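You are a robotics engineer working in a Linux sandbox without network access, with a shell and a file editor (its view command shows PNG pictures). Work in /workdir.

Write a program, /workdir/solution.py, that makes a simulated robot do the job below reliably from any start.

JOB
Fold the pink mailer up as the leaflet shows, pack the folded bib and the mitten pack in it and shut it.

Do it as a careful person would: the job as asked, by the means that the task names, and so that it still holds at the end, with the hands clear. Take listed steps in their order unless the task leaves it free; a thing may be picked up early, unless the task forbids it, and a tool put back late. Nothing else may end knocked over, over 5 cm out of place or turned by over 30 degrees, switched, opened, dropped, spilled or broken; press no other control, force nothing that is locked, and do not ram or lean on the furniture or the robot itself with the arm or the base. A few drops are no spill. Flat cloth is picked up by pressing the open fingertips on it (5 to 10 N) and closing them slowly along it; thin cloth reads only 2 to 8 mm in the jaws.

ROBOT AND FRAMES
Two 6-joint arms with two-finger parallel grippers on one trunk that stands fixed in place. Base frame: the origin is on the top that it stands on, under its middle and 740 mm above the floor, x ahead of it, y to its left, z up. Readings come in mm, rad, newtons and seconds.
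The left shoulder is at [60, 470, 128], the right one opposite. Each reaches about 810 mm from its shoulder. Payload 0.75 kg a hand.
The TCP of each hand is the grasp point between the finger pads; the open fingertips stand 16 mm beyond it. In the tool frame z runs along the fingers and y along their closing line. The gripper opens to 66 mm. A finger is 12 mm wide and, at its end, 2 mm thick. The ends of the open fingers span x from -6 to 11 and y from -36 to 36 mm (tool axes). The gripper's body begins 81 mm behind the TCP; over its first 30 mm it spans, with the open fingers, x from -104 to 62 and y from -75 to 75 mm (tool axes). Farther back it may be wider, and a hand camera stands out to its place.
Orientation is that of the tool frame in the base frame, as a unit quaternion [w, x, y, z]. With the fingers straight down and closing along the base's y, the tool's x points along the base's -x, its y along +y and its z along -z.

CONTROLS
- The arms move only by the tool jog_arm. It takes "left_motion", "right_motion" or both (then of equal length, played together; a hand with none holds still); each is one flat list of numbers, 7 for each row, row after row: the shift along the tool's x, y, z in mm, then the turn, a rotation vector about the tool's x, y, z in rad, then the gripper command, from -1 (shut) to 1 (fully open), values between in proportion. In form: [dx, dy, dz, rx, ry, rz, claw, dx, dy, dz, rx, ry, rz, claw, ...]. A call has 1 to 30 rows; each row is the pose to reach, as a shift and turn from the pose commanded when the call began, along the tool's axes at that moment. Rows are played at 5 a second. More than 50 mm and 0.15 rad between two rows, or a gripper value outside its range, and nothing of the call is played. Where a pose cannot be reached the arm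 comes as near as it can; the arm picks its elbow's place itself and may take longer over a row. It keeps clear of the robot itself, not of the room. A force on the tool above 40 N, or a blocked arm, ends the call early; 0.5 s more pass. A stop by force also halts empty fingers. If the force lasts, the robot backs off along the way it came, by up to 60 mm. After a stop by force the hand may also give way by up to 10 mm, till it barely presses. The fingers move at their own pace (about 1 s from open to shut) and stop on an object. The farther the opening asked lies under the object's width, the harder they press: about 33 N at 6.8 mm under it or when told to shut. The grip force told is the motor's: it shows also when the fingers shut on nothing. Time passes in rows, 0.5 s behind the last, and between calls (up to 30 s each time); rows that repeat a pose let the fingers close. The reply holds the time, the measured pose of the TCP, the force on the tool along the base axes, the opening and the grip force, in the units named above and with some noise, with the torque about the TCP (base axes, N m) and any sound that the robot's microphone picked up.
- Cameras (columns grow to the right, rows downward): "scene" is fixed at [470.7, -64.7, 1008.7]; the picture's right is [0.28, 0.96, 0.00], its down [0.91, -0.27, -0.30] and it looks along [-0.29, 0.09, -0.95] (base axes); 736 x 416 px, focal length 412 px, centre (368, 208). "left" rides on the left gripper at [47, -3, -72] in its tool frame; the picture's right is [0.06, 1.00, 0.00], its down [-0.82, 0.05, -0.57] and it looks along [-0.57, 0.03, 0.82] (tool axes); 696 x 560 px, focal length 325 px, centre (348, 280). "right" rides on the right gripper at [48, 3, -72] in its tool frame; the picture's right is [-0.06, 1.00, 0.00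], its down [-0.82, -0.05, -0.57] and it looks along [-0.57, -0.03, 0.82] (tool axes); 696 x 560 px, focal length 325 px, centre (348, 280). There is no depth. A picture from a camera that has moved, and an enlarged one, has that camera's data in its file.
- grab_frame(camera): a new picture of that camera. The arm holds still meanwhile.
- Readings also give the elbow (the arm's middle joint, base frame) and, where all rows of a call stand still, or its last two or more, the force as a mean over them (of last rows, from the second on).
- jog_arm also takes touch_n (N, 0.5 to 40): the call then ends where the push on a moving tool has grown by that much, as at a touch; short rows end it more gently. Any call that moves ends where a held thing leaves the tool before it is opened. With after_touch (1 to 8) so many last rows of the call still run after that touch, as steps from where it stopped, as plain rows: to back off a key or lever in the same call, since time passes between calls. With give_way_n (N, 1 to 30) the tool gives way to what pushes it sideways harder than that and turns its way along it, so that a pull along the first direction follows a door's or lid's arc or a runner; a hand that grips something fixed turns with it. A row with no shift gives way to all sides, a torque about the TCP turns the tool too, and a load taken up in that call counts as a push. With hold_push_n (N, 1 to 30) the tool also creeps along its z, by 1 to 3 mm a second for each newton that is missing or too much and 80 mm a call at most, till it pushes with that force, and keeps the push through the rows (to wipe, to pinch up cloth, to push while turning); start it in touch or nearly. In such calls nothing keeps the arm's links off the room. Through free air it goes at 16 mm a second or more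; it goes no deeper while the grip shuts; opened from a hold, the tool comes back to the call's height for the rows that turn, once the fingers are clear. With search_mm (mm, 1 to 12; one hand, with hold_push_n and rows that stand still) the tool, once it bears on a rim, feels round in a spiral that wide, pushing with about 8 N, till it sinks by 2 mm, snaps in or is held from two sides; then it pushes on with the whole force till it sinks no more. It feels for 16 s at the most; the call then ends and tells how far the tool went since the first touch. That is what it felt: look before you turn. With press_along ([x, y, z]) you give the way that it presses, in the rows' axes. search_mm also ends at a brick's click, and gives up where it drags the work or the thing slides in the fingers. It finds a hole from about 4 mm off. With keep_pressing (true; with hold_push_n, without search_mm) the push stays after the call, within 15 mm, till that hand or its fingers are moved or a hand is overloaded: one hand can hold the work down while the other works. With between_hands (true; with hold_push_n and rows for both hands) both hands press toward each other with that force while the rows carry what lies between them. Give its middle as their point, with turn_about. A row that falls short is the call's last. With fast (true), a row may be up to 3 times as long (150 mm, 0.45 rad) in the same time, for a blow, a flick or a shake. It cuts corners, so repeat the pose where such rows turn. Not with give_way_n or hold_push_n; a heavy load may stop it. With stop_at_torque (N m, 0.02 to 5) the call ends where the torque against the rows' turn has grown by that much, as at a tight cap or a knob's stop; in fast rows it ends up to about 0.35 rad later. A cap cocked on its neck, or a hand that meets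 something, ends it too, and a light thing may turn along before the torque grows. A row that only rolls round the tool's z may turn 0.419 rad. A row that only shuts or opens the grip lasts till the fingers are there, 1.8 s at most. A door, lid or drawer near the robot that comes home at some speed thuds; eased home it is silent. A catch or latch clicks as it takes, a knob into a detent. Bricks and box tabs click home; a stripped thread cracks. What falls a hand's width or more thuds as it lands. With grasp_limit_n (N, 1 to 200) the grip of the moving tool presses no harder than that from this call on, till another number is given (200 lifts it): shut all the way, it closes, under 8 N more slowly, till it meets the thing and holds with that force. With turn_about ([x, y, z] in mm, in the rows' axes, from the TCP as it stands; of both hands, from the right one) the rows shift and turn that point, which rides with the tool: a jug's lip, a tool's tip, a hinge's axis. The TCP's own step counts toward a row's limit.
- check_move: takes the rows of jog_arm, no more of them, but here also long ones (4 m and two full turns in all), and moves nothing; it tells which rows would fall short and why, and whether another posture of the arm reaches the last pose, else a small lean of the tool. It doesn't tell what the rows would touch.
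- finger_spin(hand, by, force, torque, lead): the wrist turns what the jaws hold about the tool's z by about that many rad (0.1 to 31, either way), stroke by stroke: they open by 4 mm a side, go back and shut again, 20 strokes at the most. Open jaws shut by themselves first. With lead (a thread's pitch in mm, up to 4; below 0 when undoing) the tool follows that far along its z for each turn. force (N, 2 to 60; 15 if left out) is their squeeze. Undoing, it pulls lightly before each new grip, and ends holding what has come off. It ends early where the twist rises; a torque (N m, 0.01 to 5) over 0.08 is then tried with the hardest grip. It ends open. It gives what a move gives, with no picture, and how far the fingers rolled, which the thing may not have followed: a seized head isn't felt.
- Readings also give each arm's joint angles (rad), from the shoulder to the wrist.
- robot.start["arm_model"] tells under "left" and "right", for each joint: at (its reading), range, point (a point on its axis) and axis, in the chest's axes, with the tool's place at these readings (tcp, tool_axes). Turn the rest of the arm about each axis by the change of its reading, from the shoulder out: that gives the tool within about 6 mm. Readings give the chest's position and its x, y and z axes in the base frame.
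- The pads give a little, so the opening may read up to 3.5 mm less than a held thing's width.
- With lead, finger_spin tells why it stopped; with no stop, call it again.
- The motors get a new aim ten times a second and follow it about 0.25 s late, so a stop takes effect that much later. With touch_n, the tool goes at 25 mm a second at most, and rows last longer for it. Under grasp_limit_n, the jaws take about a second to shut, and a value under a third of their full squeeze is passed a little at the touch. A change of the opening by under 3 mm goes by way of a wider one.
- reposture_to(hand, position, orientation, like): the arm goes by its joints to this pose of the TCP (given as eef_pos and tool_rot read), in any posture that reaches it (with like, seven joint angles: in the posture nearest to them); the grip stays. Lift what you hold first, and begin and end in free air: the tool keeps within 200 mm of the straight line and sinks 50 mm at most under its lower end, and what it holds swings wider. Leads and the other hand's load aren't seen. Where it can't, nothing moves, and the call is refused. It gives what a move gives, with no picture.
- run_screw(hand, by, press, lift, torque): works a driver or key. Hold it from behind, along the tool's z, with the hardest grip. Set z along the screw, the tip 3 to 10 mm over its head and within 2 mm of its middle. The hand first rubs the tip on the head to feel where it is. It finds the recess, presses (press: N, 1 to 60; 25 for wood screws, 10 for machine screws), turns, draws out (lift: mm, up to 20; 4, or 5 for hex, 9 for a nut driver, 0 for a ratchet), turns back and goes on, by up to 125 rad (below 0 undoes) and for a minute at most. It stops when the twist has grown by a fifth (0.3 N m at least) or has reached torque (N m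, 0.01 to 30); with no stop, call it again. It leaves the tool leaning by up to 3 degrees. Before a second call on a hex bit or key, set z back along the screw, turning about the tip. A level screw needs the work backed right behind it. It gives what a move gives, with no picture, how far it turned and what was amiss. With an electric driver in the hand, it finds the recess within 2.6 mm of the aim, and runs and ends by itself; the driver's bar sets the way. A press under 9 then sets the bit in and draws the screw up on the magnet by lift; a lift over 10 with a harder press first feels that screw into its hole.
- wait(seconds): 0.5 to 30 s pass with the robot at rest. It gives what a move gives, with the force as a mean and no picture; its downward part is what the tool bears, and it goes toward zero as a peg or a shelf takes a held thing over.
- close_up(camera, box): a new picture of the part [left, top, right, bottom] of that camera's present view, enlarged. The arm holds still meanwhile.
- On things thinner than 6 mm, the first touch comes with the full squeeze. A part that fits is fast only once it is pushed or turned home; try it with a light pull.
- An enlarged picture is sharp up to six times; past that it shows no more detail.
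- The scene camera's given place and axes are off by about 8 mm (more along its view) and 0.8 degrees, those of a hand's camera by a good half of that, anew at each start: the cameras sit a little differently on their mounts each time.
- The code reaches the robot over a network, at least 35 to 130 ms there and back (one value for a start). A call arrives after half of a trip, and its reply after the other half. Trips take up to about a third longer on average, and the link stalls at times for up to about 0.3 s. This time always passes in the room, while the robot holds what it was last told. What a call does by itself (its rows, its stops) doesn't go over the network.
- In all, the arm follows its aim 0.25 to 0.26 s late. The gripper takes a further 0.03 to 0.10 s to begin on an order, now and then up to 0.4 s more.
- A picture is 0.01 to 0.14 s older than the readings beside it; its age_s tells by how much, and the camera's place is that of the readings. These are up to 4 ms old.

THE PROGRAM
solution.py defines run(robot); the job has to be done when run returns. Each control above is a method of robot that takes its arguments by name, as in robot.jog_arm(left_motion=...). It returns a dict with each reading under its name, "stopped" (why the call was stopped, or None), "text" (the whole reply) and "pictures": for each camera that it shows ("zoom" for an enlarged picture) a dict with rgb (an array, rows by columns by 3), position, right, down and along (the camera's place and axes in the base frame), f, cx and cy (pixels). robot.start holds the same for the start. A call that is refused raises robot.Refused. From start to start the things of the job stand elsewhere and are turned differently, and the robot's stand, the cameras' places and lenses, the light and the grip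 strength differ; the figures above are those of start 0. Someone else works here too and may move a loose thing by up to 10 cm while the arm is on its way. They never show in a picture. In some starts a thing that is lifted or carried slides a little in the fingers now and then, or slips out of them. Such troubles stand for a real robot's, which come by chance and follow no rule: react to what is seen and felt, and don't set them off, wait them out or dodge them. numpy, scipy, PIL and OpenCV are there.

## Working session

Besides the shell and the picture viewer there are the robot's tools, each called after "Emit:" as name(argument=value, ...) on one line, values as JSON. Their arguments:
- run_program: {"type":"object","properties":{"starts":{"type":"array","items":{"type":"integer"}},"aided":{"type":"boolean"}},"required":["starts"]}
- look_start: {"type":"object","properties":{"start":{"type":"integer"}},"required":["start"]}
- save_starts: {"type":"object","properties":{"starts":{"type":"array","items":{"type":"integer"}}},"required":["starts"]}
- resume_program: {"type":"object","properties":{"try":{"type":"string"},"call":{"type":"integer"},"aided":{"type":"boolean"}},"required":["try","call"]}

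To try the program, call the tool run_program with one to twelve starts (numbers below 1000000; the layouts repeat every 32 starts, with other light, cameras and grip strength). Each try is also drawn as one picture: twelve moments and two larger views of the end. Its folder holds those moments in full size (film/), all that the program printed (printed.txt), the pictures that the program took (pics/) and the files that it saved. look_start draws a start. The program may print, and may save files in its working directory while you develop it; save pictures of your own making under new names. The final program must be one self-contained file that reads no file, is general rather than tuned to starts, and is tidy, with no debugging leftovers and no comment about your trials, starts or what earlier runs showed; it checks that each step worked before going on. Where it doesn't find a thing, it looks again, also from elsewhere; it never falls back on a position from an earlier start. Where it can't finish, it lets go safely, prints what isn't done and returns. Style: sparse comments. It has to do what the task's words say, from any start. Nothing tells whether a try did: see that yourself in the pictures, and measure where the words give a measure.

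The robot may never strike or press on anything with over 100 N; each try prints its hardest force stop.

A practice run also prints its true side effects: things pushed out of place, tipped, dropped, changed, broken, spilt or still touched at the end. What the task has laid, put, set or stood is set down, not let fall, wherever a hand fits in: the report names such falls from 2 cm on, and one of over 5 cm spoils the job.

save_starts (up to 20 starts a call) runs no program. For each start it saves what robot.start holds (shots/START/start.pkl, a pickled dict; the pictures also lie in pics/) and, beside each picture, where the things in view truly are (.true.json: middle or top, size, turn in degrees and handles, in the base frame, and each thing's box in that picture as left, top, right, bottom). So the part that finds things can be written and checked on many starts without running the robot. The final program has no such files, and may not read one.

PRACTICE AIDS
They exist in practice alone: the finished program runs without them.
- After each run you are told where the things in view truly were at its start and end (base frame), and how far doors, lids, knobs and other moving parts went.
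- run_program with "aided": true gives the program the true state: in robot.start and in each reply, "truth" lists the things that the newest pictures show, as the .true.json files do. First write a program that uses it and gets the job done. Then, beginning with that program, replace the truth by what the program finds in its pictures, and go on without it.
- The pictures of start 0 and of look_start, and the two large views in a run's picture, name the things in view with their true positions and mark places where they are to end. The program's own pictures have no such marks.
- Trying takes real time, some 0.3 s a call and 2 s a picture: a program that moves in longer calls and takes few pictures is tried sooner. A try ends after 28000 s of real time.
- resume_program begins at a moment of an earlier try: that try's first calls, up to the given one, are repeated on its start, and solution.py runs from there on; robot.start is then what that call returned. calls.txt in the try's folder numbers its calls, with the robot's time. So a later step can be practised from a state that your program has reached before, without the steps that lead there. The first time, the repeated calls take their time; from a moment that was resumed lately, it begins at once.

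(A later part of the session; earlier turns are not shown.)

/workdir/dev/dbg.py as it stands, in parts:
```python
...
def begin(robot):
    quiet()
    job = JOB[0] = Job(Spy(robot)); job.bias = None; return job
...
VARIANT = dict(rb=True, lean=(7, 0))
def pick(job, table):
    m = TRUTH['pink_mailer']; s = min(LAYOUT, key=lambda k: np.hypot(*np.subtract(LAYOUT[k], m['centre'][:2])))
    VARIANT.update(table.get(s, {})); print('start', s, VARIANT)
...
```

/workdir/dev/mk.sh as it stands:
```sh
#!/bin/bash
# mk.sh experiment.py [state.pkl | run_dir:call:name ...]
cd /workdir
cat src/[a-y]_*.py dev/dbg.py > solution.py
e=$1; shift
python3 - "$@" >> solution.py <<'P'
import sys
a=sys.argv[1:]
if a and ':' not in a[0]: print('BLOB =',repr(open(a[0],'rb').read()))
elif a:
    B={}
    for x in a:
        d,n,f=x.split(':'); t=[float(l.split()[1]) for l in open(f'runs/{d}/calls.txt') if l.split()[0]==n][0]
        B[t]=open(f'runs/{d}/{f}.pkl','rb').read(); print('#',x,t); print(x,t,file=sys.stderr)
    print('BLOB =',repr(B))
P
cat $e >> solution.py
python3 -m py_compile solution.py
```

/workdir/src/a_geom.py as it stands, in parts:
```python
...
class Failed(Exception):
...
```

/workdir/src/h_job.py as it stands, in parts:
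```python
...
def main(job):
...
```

```bash
cd /workdir; cat > dev/x2.py <<'P'
_note = note
COUNT = [0]
def note(rig, tag, *a):
    _note(rig, tag, *a)
    if tag == 'steered':
        COUNT[0] += 1
        if COUNT[0] == VARIANT.get('abort'): raise Failed('practice stop')
def run(robot):
    job = begin(robot)
    pick(job, {8: dict(abort=9), 18: dict(abort=6), 23: dict(abort=11), 29: dict(abort=10)})
    main(job)
P
dev/mk.sh dev/x2.py
```

```text
(no output)
```

Emit:
run_program(starts=[33,38,40,42,45,50,52,53,55,58,61,63], aided=true)

```text
start 33: the program ran to its end; ended at 1079 s after 398 calls; force stops 0; side effects: none; picture: runs/058_start33/film.png
truly, at the start (base frame, mm): pink mailer middle [287.0, -10.0, 2.0], turned 80.0 degrees; folded bib middle [71.0, -292.0, 9.0], turned -64.0 degrees; pink mailer inside top [283.0, -9.0, 3.0], turned 80.0 degrees; mitten pack middle [228.0, 258.0, 9.0], turned 164.0 degrees; pink mailer right outer wall middle [308.0, 108.0, 2.0], turned to -0.0 degrees (shut 90.0, open 0.0); pink mailer right wall top middle [314.0, 142.0, 2.0], turned to 0.0 degrees (shut 90.0, open 0.0); pink mailer right inner wall middle [320.0, 176.0, 2.0], turned to 0.0 degrees (shut 90.0, open 0.0); pink mailer right front ear middle [389.0, 82.0, 2.0], turned to -0.0 degrees (shut 90.0, open 0.0); pink mailer right back ear middle [223.0, 112.0, 2.0], turned to 0.0 degrees (shut 90.0, open 0.0); pink mailer front wall middle [371.0, -25.0, 2.0], turned to 0.0 degrees (shut 90.0, open 0.0); pink mailer left front ear middle [350.0, -132.0, 2.0], turned to -0.0 degrees (shut 90.0, open 0.0); pink mailer left outer wall middle [266.0, -128.0, 2.0], turned to -0.0 degrees (shut 90.0, open 0.0); pink mailer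 left wall top middle [259.0, -162.0, 2.0], turned to 0.0 degrees (shut 90.0, open 0.0); pink mailer back wall middle [203.0, 5.0, 2.0], turned to -0.0 degrees (shut 90.0, open 0.0); pink mailer left inner wall middle [253.0, -196.0, 2.0], turned to 0.0 degrees (shut 90.0, open 0.0); pink mailer right lid wing middle [138.0, 119.0, 2.0], turned to 0.0 degrees (shut 90.0, open 0.0)
truly, at the end (base frame, mm): pink mailer middle [238.0, 24.0, 2.0], turned 95.0 degrees; folded bib middle [229.0, 22.0, 12.0], turned -85.0 degrees; pink mailer inside top [234.0, 23.0, 3.0], turned 95.0 degrees; mitten pack middle [227.0, 28.0, 29.0], turned 95.0 degrees; pink mailer right wall top middle [231.0, 109.0, 65.0], turned to 84.9 degrees (shut 90.0, open 0.0); pink mailer right outer wall middle [231.0, 112.0, 33.0], turned to 89.6 degrees (shut 90.0, open 0.0); pink mailer right inner wall middle [231.0, 105.0, 34.0], turned to 94.4 degrees (shut 90.0, open 0.0); pink mailer right lid wing middle [231.0, 99.0, 39.0], turned to 94.0 degrees (shut 90.0, open 0.0); pink mailer left wall top middle [246.0, -61.0, 65.0], turned to 83.6 degrees (shut 90.0, open 0.0); pink mailer left outer wall middle [246.0, -64.0, 33.0], turned to 89.6 degrees (shut 90.0, open 0.0); pink mailer left front ear middle [276.0, -58.0, 32.0], turned to 89.5 degrees (shut 90.0, open 0.0); pink mailer left inner wall middle [245.0, -57.0, 34.0], turned to 95.7 degrees (shut 90.0, open 0.0); pink mailer left back ear middle [216.0, -64.0, 31.0], turned to 89.5 degrees (shut 90.0, open 0.0); pink mailer left lid wing middle [244.0, -51.0, 39.0], turned to 93.7 degrees (shut 90.0, open 0.0); pink mailer lid middle [238.0, 24.0, 62.0], turned to 91.3 degrees (shut 90.0, open 0.0); pink mailer front wall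 middle [293.0, 29.0, 33.0], turned to 89.1 degrees (shut 90.0, open 0.0)
truly, parts that move: pink mailer right outer wall turns from 90 (shut) to 0 (open) degrees: -0 at the start, -0 to 90.4 on the way, 89.6 at the end; pink mailer right wall top turns from 90 (shut) to 0 (open) degrees: 0 at the start, 0 to 85.1 on the way, 84.9 at the end; pink mailer right inner wall turns from 90 (shut) to 0 (open) degrees: 0 at the start, 0 to 108.6 on the way, 94.4 at the end; pink mailer right front ear turns from 90 (shut) to 0 (open) degrees: -0 at the start, -17.3 to 155.5 on the way, 89.5 at the end; pink mailer right back ear turns from 90 (shut) to 0 (open) degrees: 0 at the start, -27.8 to 160.7 on the way, 89.5 at the end; pink mailer front wall turns from 90 (shut) to 0 (open) degrees: 0 at the start, -0.1 to 144.4 on the way, 89.1 at the end; pink mailer left front ear turns from 90 (shut) to 0 (open) degrees: -0 at the start, -25.6 to 161.2 on the way, 89.5 at the end; pink mailer left outer wall turns from 90 (shut) to 0 (open) degrees: -0 at the start, -0 to 90.5 on the way, 89.6 at the end

start 38: the program ran to its end; ended at 1091 s after 401 calls; force stops 0; side effects: none; picture: runs/058_start38/film.png
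truly, at the start (base frame, mm): pink mailer middle [193.0, -96.0, 2.0], turned 124.0 degrees; folded bib middle [203.0, -415.0, 9.0], turned 168.0 degrees; pink mailer inside top [190.0, -98.0, 3.0], turned 124.0 degrees; mitten pack middle [155.0, 290.0, 9.0], turned 89.0 degrees; pink mailer front wall middle [263.0, -48.0, 2.0], turned to 0.0 degrees (shut 90.0, open 0.0); pink mailer left inner wall middle [300.0, -252.0, 2.0], turned to 0.0 degrees (shut 90.0, open 0.0); pink mailer left wall top middle [281.0, -223.0, 2.0], turned to 0.0 degrees (shut 90.0, open 0.0); pink mailer left front ear middle [324.0, -138.0, 2.0], turned to -0.0 degrees (shut 90.0, open 0.0); pink mailer left outer wall middle [261.0, -195.0, 2.0], turned to -0.0 degrees (shut 90.0, open 0.0); pink mailer left back ear middle [185.0, -233.0, 2.0], turned to 0.0 degrees (shut 90.0, open 0.0); pink mailer right outer wall middle [125.0, 3.0, 2.0], turned to -0.0 degrees (shut 90.0, open 0.0); pink mailer left lid wing middle [110.0, -274.0, 2.0], turned to 0.0 degrees (shut 90.0, open 0.0); pink mailer right wall top middle [105.0, 32.0, 2.0], turned to 0.0 degrees (shut 90.0, open 0.0); pink mailer right inner wall middle [86.0, 60.0, 2.0], turned to 0.0 degrees (shut 90.0, open 0.0); pink mailer back wall middle [122.0, -144.0, 2.0], turned to -0.0 degrees (shut 90.0, open 0.0); pink mailer right back ear middle [62.0, -54.0, 2.0], turned to 0.0 degrees (shut 90.0, open 0.0)
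truly, at the end (base frame, mm): pink mailer middle [234.0, 23.0, 2.0], turned 98.0 degrees; folded bib middle [223.0, 20.0, 12.0], turned -83.0 degrees; pink mailer inside top [230.0, 22.0, 3.0], turned 98.0 degrees; mitten pack middle [222.0, 20.0, 29.0], turned 98.0 degrees; pink mailer right wall top middle [222.0, 107.0, 65.0], turned to 84.0 degrees (shut 90.0, open 0.0); pink mailer right outer wall middle [222.0, 110.0, 33.0], turned to 89.6 degrees (shut 90.0, open 0.0); pink mailer right inner wall middle [223.0, 103.0, 34.0], turned to 95.3 degrees (shut 90.0, open 0.0); pink mailer right lid wing middle [223.0, 98.0, 40.0], turned to 92.3 degrees (shut 90.0, open 0.0); pink mailer left wall top middle [245.0, -62.0, 65.0], turned to 83.4 degrees (shut 90.0, open 0.0); pink mailer left outer wall middle [245.0, -65.0, 33.0], turned to 89.6 degrees (shut 90.0, open 0.0); pink mailer left front ear middle [275.0, -58.0, 32.0], turned to 89.5 degrees (shut 90.0, open 0.0); pink mailer left back ear middle [216.0, -66.0, 31.0], turned to 89.5 degrees (shut 90.0, open 0.0); pink mailer left inner wall middle [244.0, -58.0, 34.0], turned to 95.9 degrees (shut 90.0, open 0.0); pink mailer left lid wing middle [243.0, -53.0, 40.0], turned to 92.6 degrees (shut 90.0, open 0.0); pink mailer lid middle [233.0, 23.0, 63.0], turned to 90.7 degrees (shut 90.0, open 0.0); pink mailer front wall middle [288.0, 30.0, 33.0], turned to 89.1 degrees (shut 90.0, open 0.0)
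truly, parts that move: pink mailer front wall turns from 90 (shut) to 0 (open) degrees: 0 at the start, -0.1 to 147.1 on the way, 89.1 at the end; pink mailer left inner wall turns from 90 (shut) to 0 (open) degrees: 0 at the start, -0.1 to 109.3 on the way, 95.9 at the end; pink mailer left wall top turns from 90 (shut) to 0 (open) degrees: 0 at the start, 0 to 83.8 on the way, 83.4 at the end; pink mailer left front ear turns from 90 (shut) to 0 (open) degrees: -0 at the start, -24.1 to 159.6 on the way, 89.5 at the end; pink mailer left outer wall turns from 90 (shut) to 0 (open) degrees: -0 at the start, -0 to 90.4 on the way, 89.6 at the end; pink mailer left back ear turns from 90 (shut) to 0 (open) degrees: 0 at the start, -33.8 to 163.4 on the way, 89.5 at the end; pink mailer right outer wall turns from 90 (shut) to 0 (open) degrees: -0 at the start, -0 to 90.2 on the way, 89.6 at the end; pink mailer left lid wing turns from 90 (shut) to 0 (open) degrees: 0 at the start, 0 to 163.6 on the way, 92.6 at the end

start 40: the program ran to its end; ended at 1207 s after 461 calls; force stops 0; side effects: none; picture: runs/058_start40/film.png
truly, at the start (base frame, mm): pink mailer middle [162.0, 25.0, 2.0], turned 81.0 degrees; folded bib middle [70.0, -303.0, 9.0], turned 120.0 degrees; pink mailer inside top [158.0, 25.0, 3.0], turned 81.0 degrees; mitten pack middle [79.0, 314.0, 9.0], turned -100.0 degrees; pink mailer left front ear middle [229.0, -95.0, 2.0], turned to -0.0 degrees (shut 90.0, open 0.0); pink mailer front wall middle [246.0, 12.0, 2.0], turned to 0.0 degrees (shut 90.0, open 0.0); pink mailer left outer wall middle [144.0, -94.0, 2.0], turned to -0.0 degrees (shut 90.0, open 0.0); pink mailer left wall top middle [139.0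, -128.0, 2.0], turned to 0.0 degrees (shut 90.0, open 0.0); pink mailer right front ear middle [261.0, 120.0, 2.0], turned to -0.0 degrees (shut 90.0, open 0.0); pink mailer left inner wall middle [133.0, -162.0, 2.0], turned to 0.0 degrees (shut 90.0, open 0.0); pink mailer right wall top middle [185.0, 178.0, 2.0], turned to 0.0 degrees (shut 90.0, open 0.0); pink mailer right inner wall middle [190.0, 212.0, 2.0], turned to 0.0 degrees (shut 90.0, open 0.0); pink mailer right outer wall middle [180.0, 144.0, 2.0], turned to -0.0 degrees (shut 90.0, open 0.0); pink mailer left back ear middle [62.0, -70.0, 2.0], turned to 0.0 degrees (shut 90.0, open 0.0); pink mailer back wall middle [77.0, 38.0, 2.0], turned to -0.0 degrees (shut 90.0, open 0.0); pink mailer right back ear middle [95.0, 145.0, 2.0], turned to 0.0 degrees (shut 90.0, open 0.0)
truly, at the end (base frame, mm): pink mailer middle [129.0, -17.0, 2.0], turned 119.0 degrees; folded bib middle [124.0, -23.0, 12.0], turned 118.0 degrees; mitten pack middle [122.0, -19.0, 29.0], turned -61.0 degrees; pink mailer left wall top middle [169.0, -91.0, 65.0], turned to 83.9 degrees (shut 90.0, open 0.0); pink mailer left outer wall middle [171.0, -94.0, 33.0], turned to 89.6 degrees (shut 90.0, open 0.0); pink mailer left back ear middle [144.0, -106.0, 31.0], turned to 89.5 degrees (shut 90.0, open 0.0); pink mailer left inner wall middle [168.0, -88.0, 34.0], turned to 95.4 degrees (shut 90.0, open 0.0); pink mailer left lid wing middle [164.0, -84.0, 39.0], turned to 91.7 degrees (shut 90.0, open 0.0); pink mailer left front ear middle [196.0, -77.0, 32.0], turned to 89.5 degrees (shut 90.0, open 0.0); pink mailer right front ear middle [115.0, 73.0, 32.0], turned to 89.5 degrees (shut 90.0, open 0.0); pink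 mailer right wall top middle [88.0, 58.0, 65.0], turned to 83.9 degrees (shut 90.0, open 0.0); pink mailer right outer wall middle [86.0, 61.0, 33.0], turned to 89.6 degrees (shut 90.0, open 0.0)
truly, parts that move: pink mailer left front ear turns from 90 (shut) to 0 (open) degrees: -0 at the start, -27.9 to 159.9 on the way, 89.5 at the end; pink mailer front wall turns from 90 (shut) to 0 (open) degrees: 0 at the start, 0 to 146.1 on the way, 89.1 at the end; pink mailer left outer wall turns from 90 (shut) to 0 (open) degrees: -0 at the start, -0 to 90.5 on the way, 89.6 at the end; pink mailer left wall top turns from 90 (shut) to 0 (open) degrees: 0 at the start, 0 to 84.3 on the way, 83.9 at the end; pink mailer right front ear turns from 90 (shut) to 0 (open) degrees: -0 at the start, -21.4 to 159.1 on the way, 89.5 at the end; pink mailer left inner wall turns from 90 (shut) to 0 (open) degrees: 0 at the start, 0 to 104.7 on the way, 95.4 at the end; pink mailer right wall top turns from 90 (shut) to 0 (open) degrees: 0 at the start, 0 to 84.1 on the way, 83.9 at the end; pink mailer right inner wall turns from 90 (shut) to 0 (open) degrees: 0 at the start, 0 to 110.6 on the way, 95.4 at the end

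start 42: the program ran to its end; ended at 1096 s after 406 calls; force stops 0; side effects: none; picture: runs/058_start42/film.png
truly, at the start (base frame, mm): pink mailer middle [240.0, -73.0, 2.0], turned 95.0 degrees; folded bib middle [122.0, -329.0, 9.0], turned 80.0 degrees; pink mailer inside top [236.0, -73.0, 3.0], turned 95.0 degrees; mitten pack middle [44.0, 333.0, 9.0], turned -168.0 degrees; pink mailer right front ear middle [313.0, 43.0, 2.0], turned to -0.0 degrees (shut 90.0, open 0.0); pink mailer front wall middle [324.0, -65.0, 2.0], turned to 0.0 degrees (shut 90.0, open 0.0); pink mailer right outer wall middle [228.0, 47.0, 2.0], turned to -0.0 degrees (shut 90.0, open 0.0); pink mailer right wall top middle [225.0, 81.0, 2.0], turned to 0.0 degrees (shut 90.0, open 0.0); pink mailer left inner wall middle [257.0, -261.0, 2.0], turned to 0.0 degrees (shut 90.0, open 0.0); pink mailer right inner wall middle [222.0, 115.0, 2.0], turned to 0.0 degrees (shut 90.0, open 0.0); pink mailer left wall top middle [254.0, -227.0, 2.0], turned to 0.0 degrees (shut 90.0, open 0.0); pink mailer left front ear middle [334.0, -173.0, 2.0], turned to -0.0 degrees (shut 90.0, open 0.0); pink mailer left outer wall middle [251.0, -192.0, 2.0], turned to -0.0 degrees (shut 90.0, open 0.0); pink mailer right back ear middle [146.0, 27.0, 2.0], turned to 0.0 degrees (shut 90.0, open 0.0); pink mailer left back ear middle [166.0, -189.0, 2.0], turned to 0.0 degrees (shut 90.0, open 0.0); pink mailer back wall middle [154.0, -81.0, 2.0], turned to -0.0 degrees (shut 90.0, open 0.0)
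truly, at the end (base frame, mm): pink mailer middle [235.0, 21.0, 2.0], turned 97.0 degrees; folded bib middle [226.0, 20.0, 12.0], turned 97.0 degrees; pink mailer inside top [231.0, 21.0, 3.0], turned 97.0 degrees; mitten pack middle [223.0, 21.0, 29.0], turned -83.0 degrees; pink mailer right wall top middle [224.0, 106.0, 65.0], turned to 84.9 degrees (shut 90.0, open 0.0); pink mailer right front ear middle [255.0, 109.0, 32.0], turned to 89.5 degrees (shut 90.0, open 0.0); pink mailer right outer wall middle [224.0, 109.0, 33.0], turned to 89.6 degrees (shut 90.0, open 0.0); pink mailer right inner wall middle [225.0, 102.0, 34.0], turned to 94.4 degrees (shut 90.0, open 0.0); pink mailer right lid wing middle [225.0, 96.0, 39.0], turned to 93.5 degrees (shut 90.0, open 0.0); pink mailer left wall top middle [246.0, -64.0, 65.0], turned to 83.3 degrees (shut 90.0, open 0.0); pink mailer left outer wall middle [246.0, -67.0, 33.0], turned to 89.6 degrees (shut 90.0, open 0.0); pink mailer left front ear middle [276.0, -60.0, 32.0], turned to 89.5 degrees (shut 90.0, open 0.0); pink mailer left inner wall middle [245.0, -60.0, 34.0], turned to 96.0 degrees (shut 90.0, open 0.0); pink mailer left back ear middle [217.0, -67.0, 31.0], turned to 89.5 degrees (shut 90.0, open 0.0); pink mailer left lid wing middle [244.0, -54.0, 39.0], turned to 94.9 degrees (shut 90.0, open 0.0); pink mailer lid middle [235.0, 21.0, 62.0], turned to 91.3 degrees (shut 90.0, open 0.0)
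truly, parts that move: pink mailer right front ear turns from 90 (shut) to 0 (open) degrees: -0 at the start, -20.2 to 159.9 on the way, 89.5 at the end; pink mailer front wall turns from 90 (shut) to 0 (open) degrees: 0 at the start, 0 to 145.6 on the way, 89.1 at the end; pink mailer right outer wall turns from 90 (shut) to 0 (open) degrees: -0 at the start, -0 to 90.5 on the way, 89.6 at the end; pink mailer right wall top turns from 90 (shut) to 0 (open) degrees: 0 at the start, 0 to 85.2 on the way, 84.9 at the end; pink mailer left inner wall turns from 90 (shut) to 0 (open) degrees: 0 at the start, 0 to 109.1 on the way, 96 at the end; pink mailer right inner wall turns from 90 (shut) to 0 (open) degrees: 0 at the start, 0 to 106.6 on the way, 94.4 at the end; pink mailer left wall top turns from 90 (shut) to 0 (open) degrees: 0 at the start, 0 to 83.5 on the way, 83.3 at the end; pink mailer left front ear turns from 90 (shut) to 0 (open) degrees: -0 at the start, -26.6 to 158.1 on the way, 89.5 at the end

start 45: the program ran to its end; ended at 1084 s after 407 calls; force stops 0; side effects: none; picture: runs/058_start45/film.png
truly, at the start (base frame, mm): pink mailer middle [187.0, 24.0, 2.0], turned 64.0 degrees; folded bib middle [302.0, -236.0, 9.0], turned -102.0 degrees; pink mailer inside top [184.0, 26.0, 3.0], turned 64.0 degrees; mitten pack middle [198.0, 307.0, 9.0], turned 75.0 degrees; pink mailer right inner wall middle [270.0, 194.0, 2.0], turned to 0.0 degrees (shut 90.0, open 0.0); pink mailer front wall middle [264.0, -13.0, 2.0], turned to 0.0 degrees (shut 90.0, open 0.0); pink mailer right wall top middle [255.0, 163.0, 2.0], turned to 0.0 degrees (shut 90.0, open 0.0); pink mailer left front ear middle [215.0, -111.0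, 2.0], turned to -0.0 degrees (shut 90.0, open 0.0); pink mailer right outer wall middle [240.0, 132.0, 2.0], turned to -0.0 degrees (shut 90.0, open 0.0); pink mailer right front ear middle [310.0, 85.0, 2.0], turned to -0.0 degrees (shut 90.0, open 0.0); pink mailer left outer wall middle [135.0, -84.0, 2.0], turned to -0.0 degrees (shut 90.0, open 0.0); pink mailer right back ear middle [159.0, 159.0, 2.0], turned to 0.0 degrees (shut 90.0, open 0.0); pink mailer left wall top middle [119.0, -115.0, 2.0], turned to 0.0 degrees (shut 90.0, open 0.0); pink mailer left inner wall middle [104.0, -146.0, 2.0], turned to 0.0 degrees (shut 90.0, open 0.0); pink mailer right lid wing middle [78.0, 188.0, 2.0], turned to 0.0 degrees (shut 90.0, open 0.0); pink mailer back wall middle [110.0, 62.0, 2.0], turned to -0.0 degrees (shut 90.0, open 0.0)
truly, at the end (base frame, mm): pink mailer middle [237.0, 17.0, 2.0], turned 97.0 degrees; folded bib middle [227.0, 13.0, 12.0], turned -85.0 degrees; pink mailer inside top [233.0, 16.0, 3.0], turned 97.0 degrees; mitten pack middle [226.0, 18.0, 29.0], turned 97.0 degrees; pink mailer right wall top middle [227.0, 102.0, 65.0], turned to 87.3 degrees (shut 90.0, open 0.0); pink mailer right front ear middle [257.0, 105.0, 32.0], turned to 89.5 degrees (shut 90.0, open 0.0); pink mailer right outer wall middle [227.0, 105.0, 33.0], turned to 89.6 degrees (shut 90.0, open 0.0); pink mailer right inner wall middle [227.0, 98.0, 34.0], turned to 92.0 degrees (shut 90.0, open 0.0); pink mailer right lid wing middle [227.0, 92.0, 40.0], turned to 93.8 degrees (shut 90.0, open 0.0); pink mailer left wall top middle [247.0, -68.0, 65.0], turned to 83.2 degrees (shut 90.0, open 0.0); pink mailer left outer wall middle [247.0, -71.0,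 33.0], turned to 89.6 degrees (shut 90.0, open 0.0); pink mailer left front ear middle [277.0, -64.0, 32.0], turned to 89.5 degrees (shut 90.0, open 0.0); pink mailer left inner wall middle [247.0, -64.0, 34.0], turned to 96.1 degrees (shut 90.0, open 0.0); pink mailer left back ear middle [218.0, -71.0, 31.0], turned to 89.5 degrees (shut 90.0, open 0.0); pink mailer left lid wing middle [245.0, -59.0, 40.0], turned to 92.5 degrees (shut 90.0, open 0.0); pink mailer lid middle [237.0, 17.0, 63.0], turned to 90.2 degrees (shut 90.0, open 0.0)
truly, parts that move: pink mailer right inner wall turns from 90 (shut) to 0 (open) degrees: 0 at the start, -0.1 to 105.6 on the way, 92 at the end; pink mailer front wall turns from 90 (shut) to 0 (open) degrees: 0 at the start, -0.2 to 147.4 on the way, 89.1 at the end; pink mailer right wall top turns from 90 (shut) to 0 (open) degrees: 0 at the start, 0 to 87.6 on the way, 87.3 at the end; pink mailer left front ear turns from 90 (shut) to 0 (open) degrees: -0 at the start, -30.5 to 156.3 on the way, 89.5 at the end; pink mailer right outer wall turns from 90 (shut) to 0 (open) degrees: -0 at the start, -0 to 90.4 on the way, 89.6 at the end; pink mailer right front ear turns from 90 (shut) to 0 (open) degrees: -0 at the start, -25 to 158.6 on the way, 89.5 at the end; pink mailer left outer wall turns from 90 (shut) to 0 (open) degrees: -0 at the start, -0 to 90.4 on the way, 89.6 at the end; pink mailer right back ear turns from 90 (shut) to 0 (open) degrees: 0 at the start, -31.9 to 161.4 on the way, 89.5 at the end

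start 50: the program ran to its end; ended at 1208 s after 469 calls; force stops 0; side effects: none; picture: runs/058_start50/film.png
truly, at the start (base frame, mm): pink mailer middle [254.0, 45.0, 2.0], turned 73.0 degrees; folded bib middle [134.0, -291.0, 9.0], turned 36.0 degrees; pink mailer inside top [250.0, 47.0, 3.0], turned 73.0 degrees; mitten pack middle [251.0, 415.0, 9.0], turned 117.0 degrees; pink mailer front wall middle [335.0, 21.0, 2.0], turned to 0.0 degrees (shut 90.0, open 0.0); pink mailer left front ear middle [303.0, -83.0, 2.0], turned to -0.0 degrees (shut 90.0, open 0.0); pink mailer left outer wall middle [219.0, -69.0, 2.0], turned to -0.0 degrees (shut 90.0, open 0.0); pink mailer right front ear middle [366.0, 125.0, 2.0], turned to -0.0 degrees (shut 90.0, open 0.0); pink mailer left wall top middle [209.0, -103.0, 2.0], turned to 0.0 degrees (shut 90.0, open 0.0); pink mailer left inner wall middle [199.0, -135.0, 2.0], turned to 0.0 degrees (shut 90.0, open 0.0); pink mailer right outer wall middle [289.0, 160.0, 2.0], turned to -0.0 degrees (shut 90.0, open 0.0); pink mailer back wall middle [172.0, 71.0, 2.0], turned to -0.0 degrees (shut 90.0, open 0.0); pink mailer left back ear middle [142.0, -34.0, 2.0], turned to 0.0 degrees (shut 90.0, open 0.0); pink mailer right wall top middle [299.0, 194.0, 2.0], turned to 0.0 degrees (shut 90.0, open 0.0); pink mailer right inner wall middle [309.0, 226.0, 2.0], turned to 0.0 degrees (shut 90.0, open 0.0); pink mailer right back ear middle [205.0, 174.0, 2.0], turned to 0.0 degrees (shut 90.0, open 0.0)
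truly, at the end (base frame, mm): pink mailer middle [227.0, 32.0, 2.0], turned 110.0 degrees; folded bib middle [217.0, 27.0, 12.0], turned 109.0 degrees; pink mailer inside top [223.0, 30.0, 3.0], turned 110.0 degrees; mitten pack middle [217.0, 27.0, 29.0], turned 110.0 degrees; pink mailer right wall top middle [199.0, 112.0, 64.0], turned to 93.9 degrees (shut 90.0, open 0.0); pink mailer right front ear middle [227.0, 122.0, 32.0], turned to 89.7 degrees (shut 90.0, open 0.0); pink mailer right outer wall middle [197.0, 115.0, 33.0], turned to 89.6 degrees (shut 90.0, open 0.0); pink mailer right inner wall middle [200.0, 108.0, 33.0], turned to 85.4 degrees (shut 90.0, open 0.0); pink mailer right lid wing middle [201.0, 102.0, 39.0], turned to 93.9 degrees (shut 90.0, open 0.0); pink mailer left wall top middle [256.0, -49.0, 65.0], turned to 83.5 degrees (shut 90.0, open 0.0); pink mailer left back ear middle [228.0, -58.0, 31.0], turned to 89.5 degrees (shut 90.0, open 0.0); pink mailer left outer wall middle [257.0, -52.0, 33.0], turned to 89.6 degrees (shut 90.0, open 0.0); pink mailer front wall middle [278.0, 50.0, 33.0], turned to 89.1 degrees (shut 90.0, open 0.0); pink mailer tuck flap middle [276.0, 49.0, 32.0], turned to 88.5 degrees (shut 90.0, open 0.0); pink mailer left inner wall middle [254.0, -45.0, 34.0], turned to 95.8 degrees (shut 90.0, open 0.0); pink mailer left lid wing middle [252.0, -40.0, 39.0], turned to 92.0 degrees (shut 90.0, open 0.0)
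truly, parts that move: pink mailer front wall turns from 90 (shut) to 0 (open) degrees: 0 at the start, 0 to 147.3 on the way, 89.1 at the end; pink mailer left front ear turns from 90 (shut) to 0 (open) degrees: -0 at the start, -30.2 to 160.9 on the way, 89.5 at the end; pink mailer left outer wall turns from 90 (shut) to 0 (open) degrees: -0 at the start, -0 to 90.5 on the way, 89.6 at the end; pink mailer right front ear turns from 90 (shut) to 0 (open) degrees: -0 at the start, -24.6 to 162.4 on the way, 89.7 at the end; pink mailer left wall top turns from 90 (shut) to 0 (open) degrees: 0 at the start, 0 to 83.7 on the way, 83.5 at the end; pink mailer left inner wall turns from 90 (shut) to 0 (open) degrees: 0 at the start, 0 to 106 on the way, 95.8 at the end; pink mailer right outer wall turns from 90 (shut) to 0 (open) degrees: -0 at the start, -0 to 90.4 on the way, 89.6 at the end; pink mailer back wall turns from 90 (shut) to 0 (open) degrees: -0 at the start, -1.2 to 149.5 on the way, 91.2 at the end

start 52: the program ran to its end; ended at 1133 s after 420 calls; force stops 0; side effects: none; picture: runs/058_start52/film.png
truly, at the start (base frame, mm): pink mailer middle [152.0, -13.0, 2.0], turned 107.0 degrees; folded bib middle [110.0, -302.0, 9.0], turned 113.0 degrees; pink mailer inside top [148.0, -14.0, 3.0], turned 107.0 degrees; mitten pack middle [57.0, 288.0, 9.0], turned 30.0 degrees; pink mailer front wall middle [233.0, 12.0, 2.0], turned to 0.0 degrees (shut 90.0, open 0.0); pink mailer right front ear middle [199.0, 116.0, 2.0], turned to -0.0 degrees (shut 90.0, open 0.0); pink mailer left front ear middle [264.0, -92.0, 2.0], turned to -0.0 degrees (shut 90.0, open 0.0); pink mailer left inner wall middle [208.0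, -194.0, 2.0], turned to 0.0 degrees (shut 90.0, open 0.0); pink mailer left wall top middle [198.0, -161.0, 2.0], turned to 0.0 degrees (shut 90.0, open 0.0); pink mailer right outer wall middle [116.0, 101.0, 2.0], turned to -0.0 degrees (shut 90.0, open 0.0); pink mailer left outer wall middle [187.0, -128.0, 2.0], turned to -0.0 degrees (shut 90.0, open 0.0); pink mailer right wall top middle [105.0, 135.0, 2.0], turned to 0.0 degrees (shut 90.0, open 0.0); pink mailer right inner wall middle [95.0, 167.0, 2.0], turned to 0.0 degrees (shut 90.0, open 0.0); pink mailer left back ear middle [104.0, -142.0, 2.0], turned to 0.0 degrees (shut 90.0, open 0.0); pink mailer back wall middle [70.0, -39.0, 2.0], turned to -0.0 degrees (shut 90.0, open 0.0); pink mailer right back ear middle [39.0, 66.0, 2.0], turned to 0.0 degrees (shut 90.0, open 0.0)
truly, at the end (base frame, mm): pink mailer middle [224.0, 12.0, 2.0], turned 96.0 degrees; folded bib middle [215.0, 5.0, 12.0], turned 97.0 degrees; pink mailer inside top [220.0, 11.0, 3.0], turned 96.0 degrees; mitten pack middle [213.0, 8.0, 29.0], turned 99.0 degrees; pink mailer right wall top middle [215.0, 96.0, 65.0], turned to 83.3 degrees (shut 90.0, open 0.0); pink mailer right front ear middle [245.0, 99.0, 32.0], turned to 89.7 degrees (shut 90.0, open 0.0); pink mailer right outer wall middle [215.0, 100.0, 33.0], turned to 89.6 degrees (shut 90.0, open 0.0); pink mailer left wall top middle [234.0, -73.0, 65.0], turned to 83.1 degrees (shut 90.0, open 0.0); pink mailer right inner wall middle [215.0, 93.0, 34.0], turned to 96.0 degrees (shut 90.0, open 0.0); pink mailer right lid wing middle [215.0, 88.0, 39.0], turned to 91.4 degrees (shut 90.0, open 0.0); pink mailer left outer wall middle [234.0, -76.0,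 33.0], turned to 89.6 degrees (shut 90.0, open 0.0); pink mailer left front ear middle [264.0, -70.0, 32.0], turned to 89.5 degrees (shut 90.0, open 0.0); pink mailer left inner wall middle [233.0, -69.0, 34.0], turned to 96.2 degrees (shut 90.0, open 0.0); pink mailer left back ear middle [204.0, -76.0, 31.0], turned to 89.5 degrees (shut 90.0, open 0.0); pink mailer left lid wing middle [231.0, -63.0, 39.0], turned to 94.5 degrees (shut 90.0, open 0.0); pink mailer lid middle [224.0, 12.0, 62.0], turned to 91.3 degrees (shut 90.0, open 0.0)
truly, parts that move: pink mailer front wall turns from 90 (shut) to 0 (open) degrees: 0 at the start, -0.2 to 146.8 on the way, 89.1 at the end; pink mailer right front ear turns from 90 (shut) to 0 (open) degrees: -0 at the start, -28.9 to 160.1 on the way, 89.7 at the end; pink mailer left front ear turns from 90 (shut) to 0 (open) degrees: -0 at the start, -23.4 to 159.1 on the way, 89.5 at the end; pink mailer left inner wall turns from 90 (shut) to 0 (open) degrees: 0 at the start, 0 to 109 on the way, 96.2 at the end; pink mailer left wall top turns from 90 (shut) to 0 (open) degrees: 0 at the start, -0.1 to 83.5 on the way, 83.1 at the end; pink mailer right outer wall turns from 90 (shut) to 0 (open) degrees: -0 at the start, -0 to 90.4 on the way, 89.6 at the end; pink mailer left outer wall turns from 90 (shut) to 0 (open) degrees: -0 at the start, -0 to 90.4 on the way, 89.6 at the end; pink mailer right wall top turns from 90 (shut) to 0 (open) degrees: 0 at the start, 0 to 83.8 on the way, 83.3 at the end

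start 53: the program ran to its end; ended at 1093 s after 402 calls; force stops 0; side effects: none; picture: runs/058_start53/film.png
truly, at the start (base frame, mm): pink mailer middle [245.0, -27.0, 2.0], turned 124.0 degrees; folded bib middle [197.0, -513.0, 9.0], turned 76.0 degrees; pink mailer inside top [241.0, -29.0, 3.0], turned 124.0 degrees; mitten pack middle [10.0, 189.0, 9.0], turned -12.0 degrees; pink mailer front wall middle [316.0, 21.0, 2.0], turned to 0.0 degrees (shut 90.0, open 0.0); pink mailer left front ear middle [375.0, -70.0, 2.0], turned to -0.0 degrees (shut 90.0, open 0.0); pink mailer right front ear middle [254.0, 110.0, 2.0], turned to -0.0 degrees (shut 90.0, open 0.0); pink mailer left outer wall middle [312.0, -126.0, 2.0], turned to -0.0 degrees (shut 90.0, open 0.0); pink mailer left wall top middle [331.0, -155.0, 2.0], turned to 0.0 degrees (shut 90.0, open 0.0); pink mailer right outer wall middle [178.0, 73.0, 2.0], turned to -0.0 degrees (shut 90.0, open 0.0); pink mailer back wall middle [174.0, -75.0, 2.0], turned to -0.0 degrees (shut 90.0, open 0.0); pink mailer left inner wall middle [350.0, -184.0, 2.0], turned to 0.0 degrees (shut 90.0, open 0.0); pink mailer right wall top middle [158.0, 102.0, 2.0], turned to 0.0 degrees (shut 90.0, open 0.0); pink mailer left back ear middle [236.0, -164.0, 2.0], turned to 0.0 degrees (shut 90.0, open 0.0); pink mailer right back ear middle [114.0, 17.0, 2.0], turned to 0.0 degrees (shut 90.0, open 0.0); pink mailer right inner wall middle [139.0, 130.0, 2.0], turned to 0.0 degrees (shut 90.0, open 0.0)
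truly, at the end (base frame, mm): pink mailer middle [227.0, 23.0, 2.0], turned 97.0 degrees; folded bib middle [217.0, 21.0, 12.0], turned -83.0 degrees; pink mailer inside top [223.0, 23.0, 3.0], turned 97.0 degrees; mitten pack middle [218.0, 23.0, 29.0], turned -82.0 degrees; pink mailer right wall top middle [217.0, 108.0, 65.0], turned to 83.9 degrees (shut 90.0, open 0.0); pink mailer right front ear middle [247.0, 112.0, 32.0], turned to 89.5 degrees (shut 90.0, open 0.0); pink mailer right outer wall middle [216.0, 111.0, 33.0], turned to 89.6 degrees (shut 90.0, open 0.0); pink mailer right inner wall middle [217.0, 104.0, 34.0], turned to 95.4 degrees (shut 90.0, open 0.0); pink mailer right lid wing middle [217.0, 99.0, 39.0], turned to 92.3 degrees (shut 90.0, open 0.0); pink mailer left wall top middle [238.0, -61.0, 65.0], turned to 83.5 degrees (shut 90.0, open 0.0); pink mailer left outer wall middle [238.0, -65.0, 33.0], turned to 89.6 degrees (shut 90.0, open 0.0); pink mailer left front ear middle [268.0, -57.0, 32.0], turned to 89.5 degrees (shut 90.0, open 0.0); pink mailer left inner wall middle [237.0, -58.0, 34.0], turned to 95.8 degrees (shut 90.0, open 0.0); pink mailer left back ear middle [209.0, -65.0, 31.0], turned to 89.5 degrees (shut 90.0, open 0.0); pink mailer left lid wing middle [236.0, -52.0, 39.0], turned to 93.2 degrees (shut 90.0, open 0.0); pink mailer lid middle [227.0, 23.0, 62.0], turned to 91.2 degrees (shut 90.0, open 0.0)
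truly, parts that move: pink mailer front wall turns from 90 (shut) to 0 (open) degrees: 0 at the start, 0 to 147.4 on the way, 89.1 at the end; pink mailer left front ear turns from 90 (shut) to 0 (open) degrees: -0 at the start, -25.1 to 162.1 on the way, 89.5 at the end; pink mailer right front ear turns from 90 (shut) to 0 (open) degrees: -0 at the start, -31.3 to 163.9 on the way, 89.5 at the end; pink mailer left outer wall turns from 90 (shut) to 0 (open) degrees: -0 at the start, -0 to 90.5 on the way, 89.6 at the end; pink mailer left wall top turns from 90 (shut) to 0 (open) degrees: 0 at the start, 0 to 83.7 on the way, 83.5 at the end; pink mailer right outer wall turns from 90 (shut) to 0 (open) degrees: -0 at the start, -0 to 90.5 on the way, 89.6 at the end; pink mailer back wall turns from 90 (shut) to 0 (open) degrees: -0 at the start, -1.8 to 149.1 on the way, 91.2 at the end; pink mailer left inner wall turns from 90 (shut) to 0 (open) degrees: 0 at the start, 0 to 109.1 on the way, 95.8 at the end

start 55: the program ran to its end; ended at 1124 s after 429 calls; force stops 0; side effects: none; picture: runs/058_start55/film.png
truly, at the start (base frame, mm): pink mailer middle [183.0, -31.0, 2.0], turned 67.0 degrees; folded bib middle [277.0, -399.0, 9.0], turned -126.0 degrees; pink mailer inside top [179.0, -29.0, 3.0], turned 67.0 degrees; mitten pack middle [247.0, 270.0, 9.0], turned 30.0 degrees; pink mailer right front ear middle [303.0, 36.0, 2.0], turned to -0.0 degrees (shut 90.0, open 0.0); pink mailer right inner wall middle [257.0, 143.0, 2.0], turned to 0.0 degrees (shut 90.0, open 0.0); pink mailer right wall top middle [243.0, 111.0, 2.0], turned to 0.0 degrees (shut 90.0, open 0.0); pink mailer right outer wall middle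 [230.0, 79.0, 2.0], turned to -0.0 degrees (shut 90.0, open 0.0); pink mailer front wall middle [261.0, -64.0, 2.0], turned to 0.0 degrees (shut 90.0, open 0.0); pink mailer right back ear middle [148.0, 102.0, 2.0], turned to 0.0 degrees (shut 90.0, open 0.0); pink mailer left front ear middle [217.0, -164.0, 2.0], turned to -0.0 degrees (shut 90.0, open 0.0); pink mailer back wall middle [104.0, 3.0, 2.0], turned to -0.0 degrees (shut 90.0, open 0.0); pink mailer right lid wing middle [66.0, 128.0, 2.0], turned to 0.0 degrees (shut 90.0, open 0.0); pink mailer left outer wall middle [136.0, -141.0, 2.0], turned to -0.0 degrees (shut 90.0, open 0.0); pink mailer left wall top middle [122.0, -173.0, 2.0], turned to 0.0 degrees (shut 90.0, open 0.0); pink mailer left inner wall middle [108.0, -205.0, 2.0], turned to 0.0 degrees (shut 90.0, open 0.0)
truly, at the end (base frame, mm): pink mailer middle [236.0, 23.0, 2.0], turned 97.0 degrees; folded bib middle [226.0, 21.0, 12.0], turned -84.0 degrees; pink mailer inside top [232.0, 23.0, 3.0], turned 97.0 degrees; mitten pack middle [227.0, 24.0, 29.0], turned -84.0 degrees; pink mailer right wall top middle [226.0, 108.0, 65.0], turned to 85.6 degrees (shut 90.0, open 0.0); pink mailer right outer wall middle [225.0, 111.0, 33.0], turned to 89.6 degrees (shut 90.0, open 0.0); pink mailer right inner wall middle [226.0, 104.0, 34.0], turned to 93.7 degrees (shut 90.0, open 0.0); pink mailer right lid wing middle [226.0, 98.0, 39.0], turned to 93.9 degrees (shut 90.0, open 0.0); pink mailer left wall top middle [246.0, -61.0, 65.0], turned to 82.8 degrees (shut 90.0, open 0.0); pink mailer left outer wall middle [247.0, -65.0, 33.0], turned to 89.6 degrees (shut 90.0, open 0.0); pink mailer left front ear middle [277.0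, -57.0, 32.0], turned to 89.5 degrees (shut 90.0, open 0.0); pink mailer left inner wall middle [246.0, -57.0, 34.0], turned to 96.5 degrees (shut 90.0, open 0.0); pink mailer left back ear middle [217.0, -65.0, 31.0], turned to 89.5 degrees (shut 90.0, open 0.0); pink mailer left lid wing middle [244.0, -52.0, 39.0], turned to 92.3 degrees (shut 90.0, open 0.0); pink mailer lid middle [236.0, 23.0, 62.0], turned to 91.3 degrees (shut 90.0, open 0.0); pink mailer front wall middle [290.0, 30.0, 33.0], turned to 89.1 degrees (shut 90.0, open 0.0)
truly, parts that move: pink mailer right front ear turns from 90 (shut) to 0 (open) degrees: -0 at the start, -24.1 to 159.5 on the way, 89.7 at the end; pink mailer right inner wall turns from 90 (shut) to 0 (open) degrees: 0 at the start, 0 to 107.4 on the way, 93.7 at the end; pink mailer right wall top turns from 90 (shut) to 0 (open) degrees: 0 at the start, 0 to 85.8 on the way, 85.6 at the end; pink mailer right outer wall turns from 90 (shut) to 0 (open) degrees: -0 at the start, -0 to 90.4 on the way, 89.6 at the end; pink mailer front wall turns from 90 (shut) to 0 (open) degrees: 0 at the start, -0.1 to 147.1 on the way, 89.1 at the end; pink mailer right back ear turns from 90 (shut) to 0 (open) degrees: 0 at the start, -33.5 to 162.4 on the way, 89.9 at the end; pink mailer left front ear turns from 90 (shut) to 0 (open) degrees: -0 at the start, -29.7 to 160.3 on the way, 89.5 at the end; pink mailer back wall turns from 90 (shut) to 0 (open) degrees: -0 at the start, -1.4 to 149.4 on the way, 91.2 at the end

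start 58: the program ran to its end; ended at 1125 s after 426 calls; force stops 0; side effects: none; picture: runs/058_start58/film.png
truly, at the start (base frame, mm): pink mailer middle [204.0, 52.0, 2.0], turned 72.0 degrees; folded bib middle [150.0, -323.0, 9.0], turned -60.0 degrees; pink mailer inside top [200.0, 53.0, 3.0], turned 72.0 degrees; mitten pack middle [298.0, 346.0, 9.0], turned -174.0 degrees; pink mailer left front ear middle [250.0, -77.0, 2.0], turned to -0.0 degrees (shut 90.0, open 0.0); pink mailer front wall middle [285.0, 26.0, 2.0], turned to 0.0 degrees (shut 90.0, open 0.0); pink mailer left outer wall middle [167.0, -62.0, 2.0], turned to -0.0 degrees (shut 90.0, open 0.0); pink mailer left wall top middle [156.0, -95.0, 2.0], turned to 0.0 degrees (shut 90.0, open 0.0); pink mailer left inner wall middle [145.0, -128.0, 2.0], turned to 0.0 degrees (shut 90.0, open 0.0); pink mailer left back ear middle [90.0, -25.0, 2.0], turned to 0.0 degrees (shut 90.0, open 0.0); pink mailer right front ear middle [317.0, 130.0, 2.0], turned to -0.0 degrees (shut 90.0, open 0.0); pink mailer back wall middle [122.0, 79.0, 2.0], turned to -0.0 degrees (shut 90.0, open 0.0); pink mailer right inner wall middle [262.0, 232.0, 2.0], turned to 0.0 degrees (shut 90.0, open 0.0); pink mailer right wall top middle [252.0, 200.0, 2.0], turned to 0.0 degrees (shut 90.0, open 0.0); pink mailer right outer wall middle [241.0, 166.0, 2.0], turned to -0.0 degrees (shut 90.0, open 0.0); pink mailer left lid wing middle [11.0, 9.0, 2.0], turned to 0.0 degrees (shut 90.0, open 0.0)
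truly, at the end (base frame, mm): pink mailer middle [258.0, 27.0, 2.0], turned 97.0 degrees; folded bib middle [249.0, 25.0, 12.0], turned -84.0 degrees; pink mailer inside top [254.0, 27.0, 3.0], turned 97.0 degrees; mitten pack middle [248.0, 29.0, 29.0], turned 97.0 degrees; pink mailer right wall top middle [249.0, 112.0, 65.0], turned to 83.9 degrees (shut 90.0, open 0.0); pink mailer right front ear middle [279.0, 116.0, 32.0], turned to 89.5 degrees (shut 90.0, open 0.0); pink mailer right outer wall middle [248.0, 115.0, 33.0], turned to 89.6 degrees (shut 90.0, open 0.0); pink mailer right inner wall middle [249.0, 108.0, 34.0], turned to 95.4 degrees (shut 90.0, open 0.0); pink mailer right lid wing middle [250.0, 102.0, 41.0], turned to 93.8 degrees (shut 90.0, open 0.0); pink mailer left wall top middle [268.0, -57.0, 65.0], turned to 83.8 degrees (shut 90.0, open 0.0); pink mailer left outer wall middle [268.0, -60.0, 33.0], turned to 89.6 degrees (shut 90.0, open 0.0); pink mailer left back ear middle [239.0, -60.0, 31.0], turned to 89.5 degrees (shut 90.0, open 0.0); pink mailer left inner wall middle [268.0, -53.0, 34.0], turned to 95.5 degrees (shut 90.0, open 0.0); pink mailer left front ear middle [298.0, -54.0, 32.0], turned to 89.5 degrees (shut 90.0, open 0.0); pink mailer left lid wing middle [267.0, -47.0, 41.0], turned to 94.8 degrees (shut 90.0, open 0.0); pink mailer lid middle [258.0, 27.0, 64.0], turned to 89.2 degrees (shut 90.0, open 0.0)
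truly, parts that move: pink mailer left front ear turns from 90 (shut) to 0 (open) degrees: -0 at the start, -26.5 to 160 on the way, 89.5 at the end; pink mailer front wall turns from 90 (shut) to 0 (open) degrees: 0 at the start, 0 to 145 on the way, 89.1 at the end; pink mailer left outer wall turns from 90 (shut) to 0 (open) degrees: -0 at the start, -0 to 90.4 on the way, 89.6 at the end; pink mailer left wall top turns from 90 (shut) to 0 (open) degrees: 0 at the start, 0 to 84 on the way, 83.8 at the end; pink mailer left inner wall turns from 90 (shut) to 0 (open) degrees: 0 at the start, 0 to 109.1 on the way, 95.5 at the end; pink mailer left back ear turns from 90 (shut) to 0 (open) degrees: 0 at the start, -29.8 to 159.8 on the way, 89.5 at the end; pink mailer right front ear turns from 90 (shut) to 0 (open) degrees: -0 at the start, -18.5 to 158.9 on the way, 89.5 at the end; pink mailer back wall turns from 90 (shut) to 0 (open) degrees: -0 at the start, -1.6 to 147.9 on the way, 91.2 at the end

start 61: the program ran to its end; ended at 1123 s after 423 calls; force stops 0; side effects: none; picture: runs/058_start61/film.png
truly, at the start (base frame, mm): pink mailer middle [184.0, -55.0, 2.0], turned 105.0 degrees; folded bib middle [132.0, -317.0, 9.0], turned 119.0 degrees; pink mailer inside top [180.0, -56.0, 3.0], turned 105.0 degrees; mitten pack middle [219.0, 293.0, 9.0], turned 156.0 degrees; pink mailer right front ear middle [237.0, 71.0, 2.0], turned to -0.0 degrees (shut 90.0, open 0.0); pink mailer left inner wall middle [231.0, -238.0, 2.0], turned to 0.0 degrees (shut 90.0, open 0.0); pink mailer left front ear middle [292.0, -139.0, 2.0], turned to -0.0 degrees (shut 90.0, open 0.0); pink mailer front wall middle [266.0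, -34.0, 2.0], turned to 0.0 degrees (shut 90.0, open 0.0); pink mailer left wall top middle [223.0, -205.0, 2.0], turned to 0.0 degrees (shut 90.0, open 0.0); pink mailer right outer wall middle [153.0, 61.0, 2.0], turned to -0.0 degrees (shut 90.0, open 0.0); pink mailer right wall top middle [144.0, 95.0, 2.0], turned to 0.0 degrees (shut 90.0, open 0.0); pink mailer right inner wall middle [136.0, 128.0, 2.0], turned to 0.0 degrees (shut 90.0, open 0.0); pink mailer left outer wall middle [214.0, -171.0, 2.0], turned to -0.0 degrees (shut 90.0, open 0.0); pink mailer right back ear middle [75.0, 29.0, 2.0], turned to 0.0 degrees (shut 90.0, open 0.0); pink mailer back wall middle [101.0, -77.0, 2.0], turned to -0.0 degrees (shut 90.0, open 0.0); pink mailer left back ear middle [130.0, -182.0, 2.0], turned to 0.0 degrees (shut 90.0, open 0.0)
truly, at the end (base frame, mm): pink mailer middle [234.0, 12.0, 2.0], turned 98.0 degrees; folded bib middle [225.0, 11.0, 12.0], turned 97.0 degrees; pink mailer inside top [230.0, 12.0, 3.0], turned 98.0 degrees; mitten pack middle [224.0, 13.0, 29.0], turned 98.0 degrees; pink mailer right wall top middle [223.0, 97.0, 65.0], turned to 85.5 degrees (shut 90.0, open 0.0); pink mailer right front ear middle [255.0, 101.0, 34.0], turned to 89.8 degrees (shut 90.0, open 0.0); pink mailer right outer wall middle [222.0, 100.0, 33.0], turned to 89.6 degrees (shut 90.0, open 0.0); pink mailer left wall top middle [245.0, -72.0, 65.0], turned to 82.6 degrees (shut 90.0, open 0.0); pink mailer right inner wall middle [223.0, 93.0, 34.0], turned to 93.9 degrees (shut 90.0, open 0.0); pink mailer right lid wing middle [223.0, 88.0, 39.0], turned to 91.0 degrees (shut 90.0, open 0.0); pink mailer left outer wall middle [246.0, -76.0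, 33.0], turned to 89.6 degrees (shut 90.0, open 0.0); pink mailer left front ear middle [278.0, -68.0, 34.0], turned to 89.5 degrees (shut 90.0, open 0.0); pink mailer left back ear middle [216.0, -76.0, 31.0], turned to 89.5 degrees (shut 90.0, open 0.0); pink mailer left inner wall middle [245.0, -69.0, 34.0], turned to 96.7 degrees (shut 90.0, open 0.0); pink mailer left lid wing middle [243.0, -63.0, 39.0], turned to 93.0 degrees (shut 90.0, open 0.0); pink mailer lid middle [234.0, 12.0, 62.0], turned to 91.2 degrees (shut 90.0, open 0.0)
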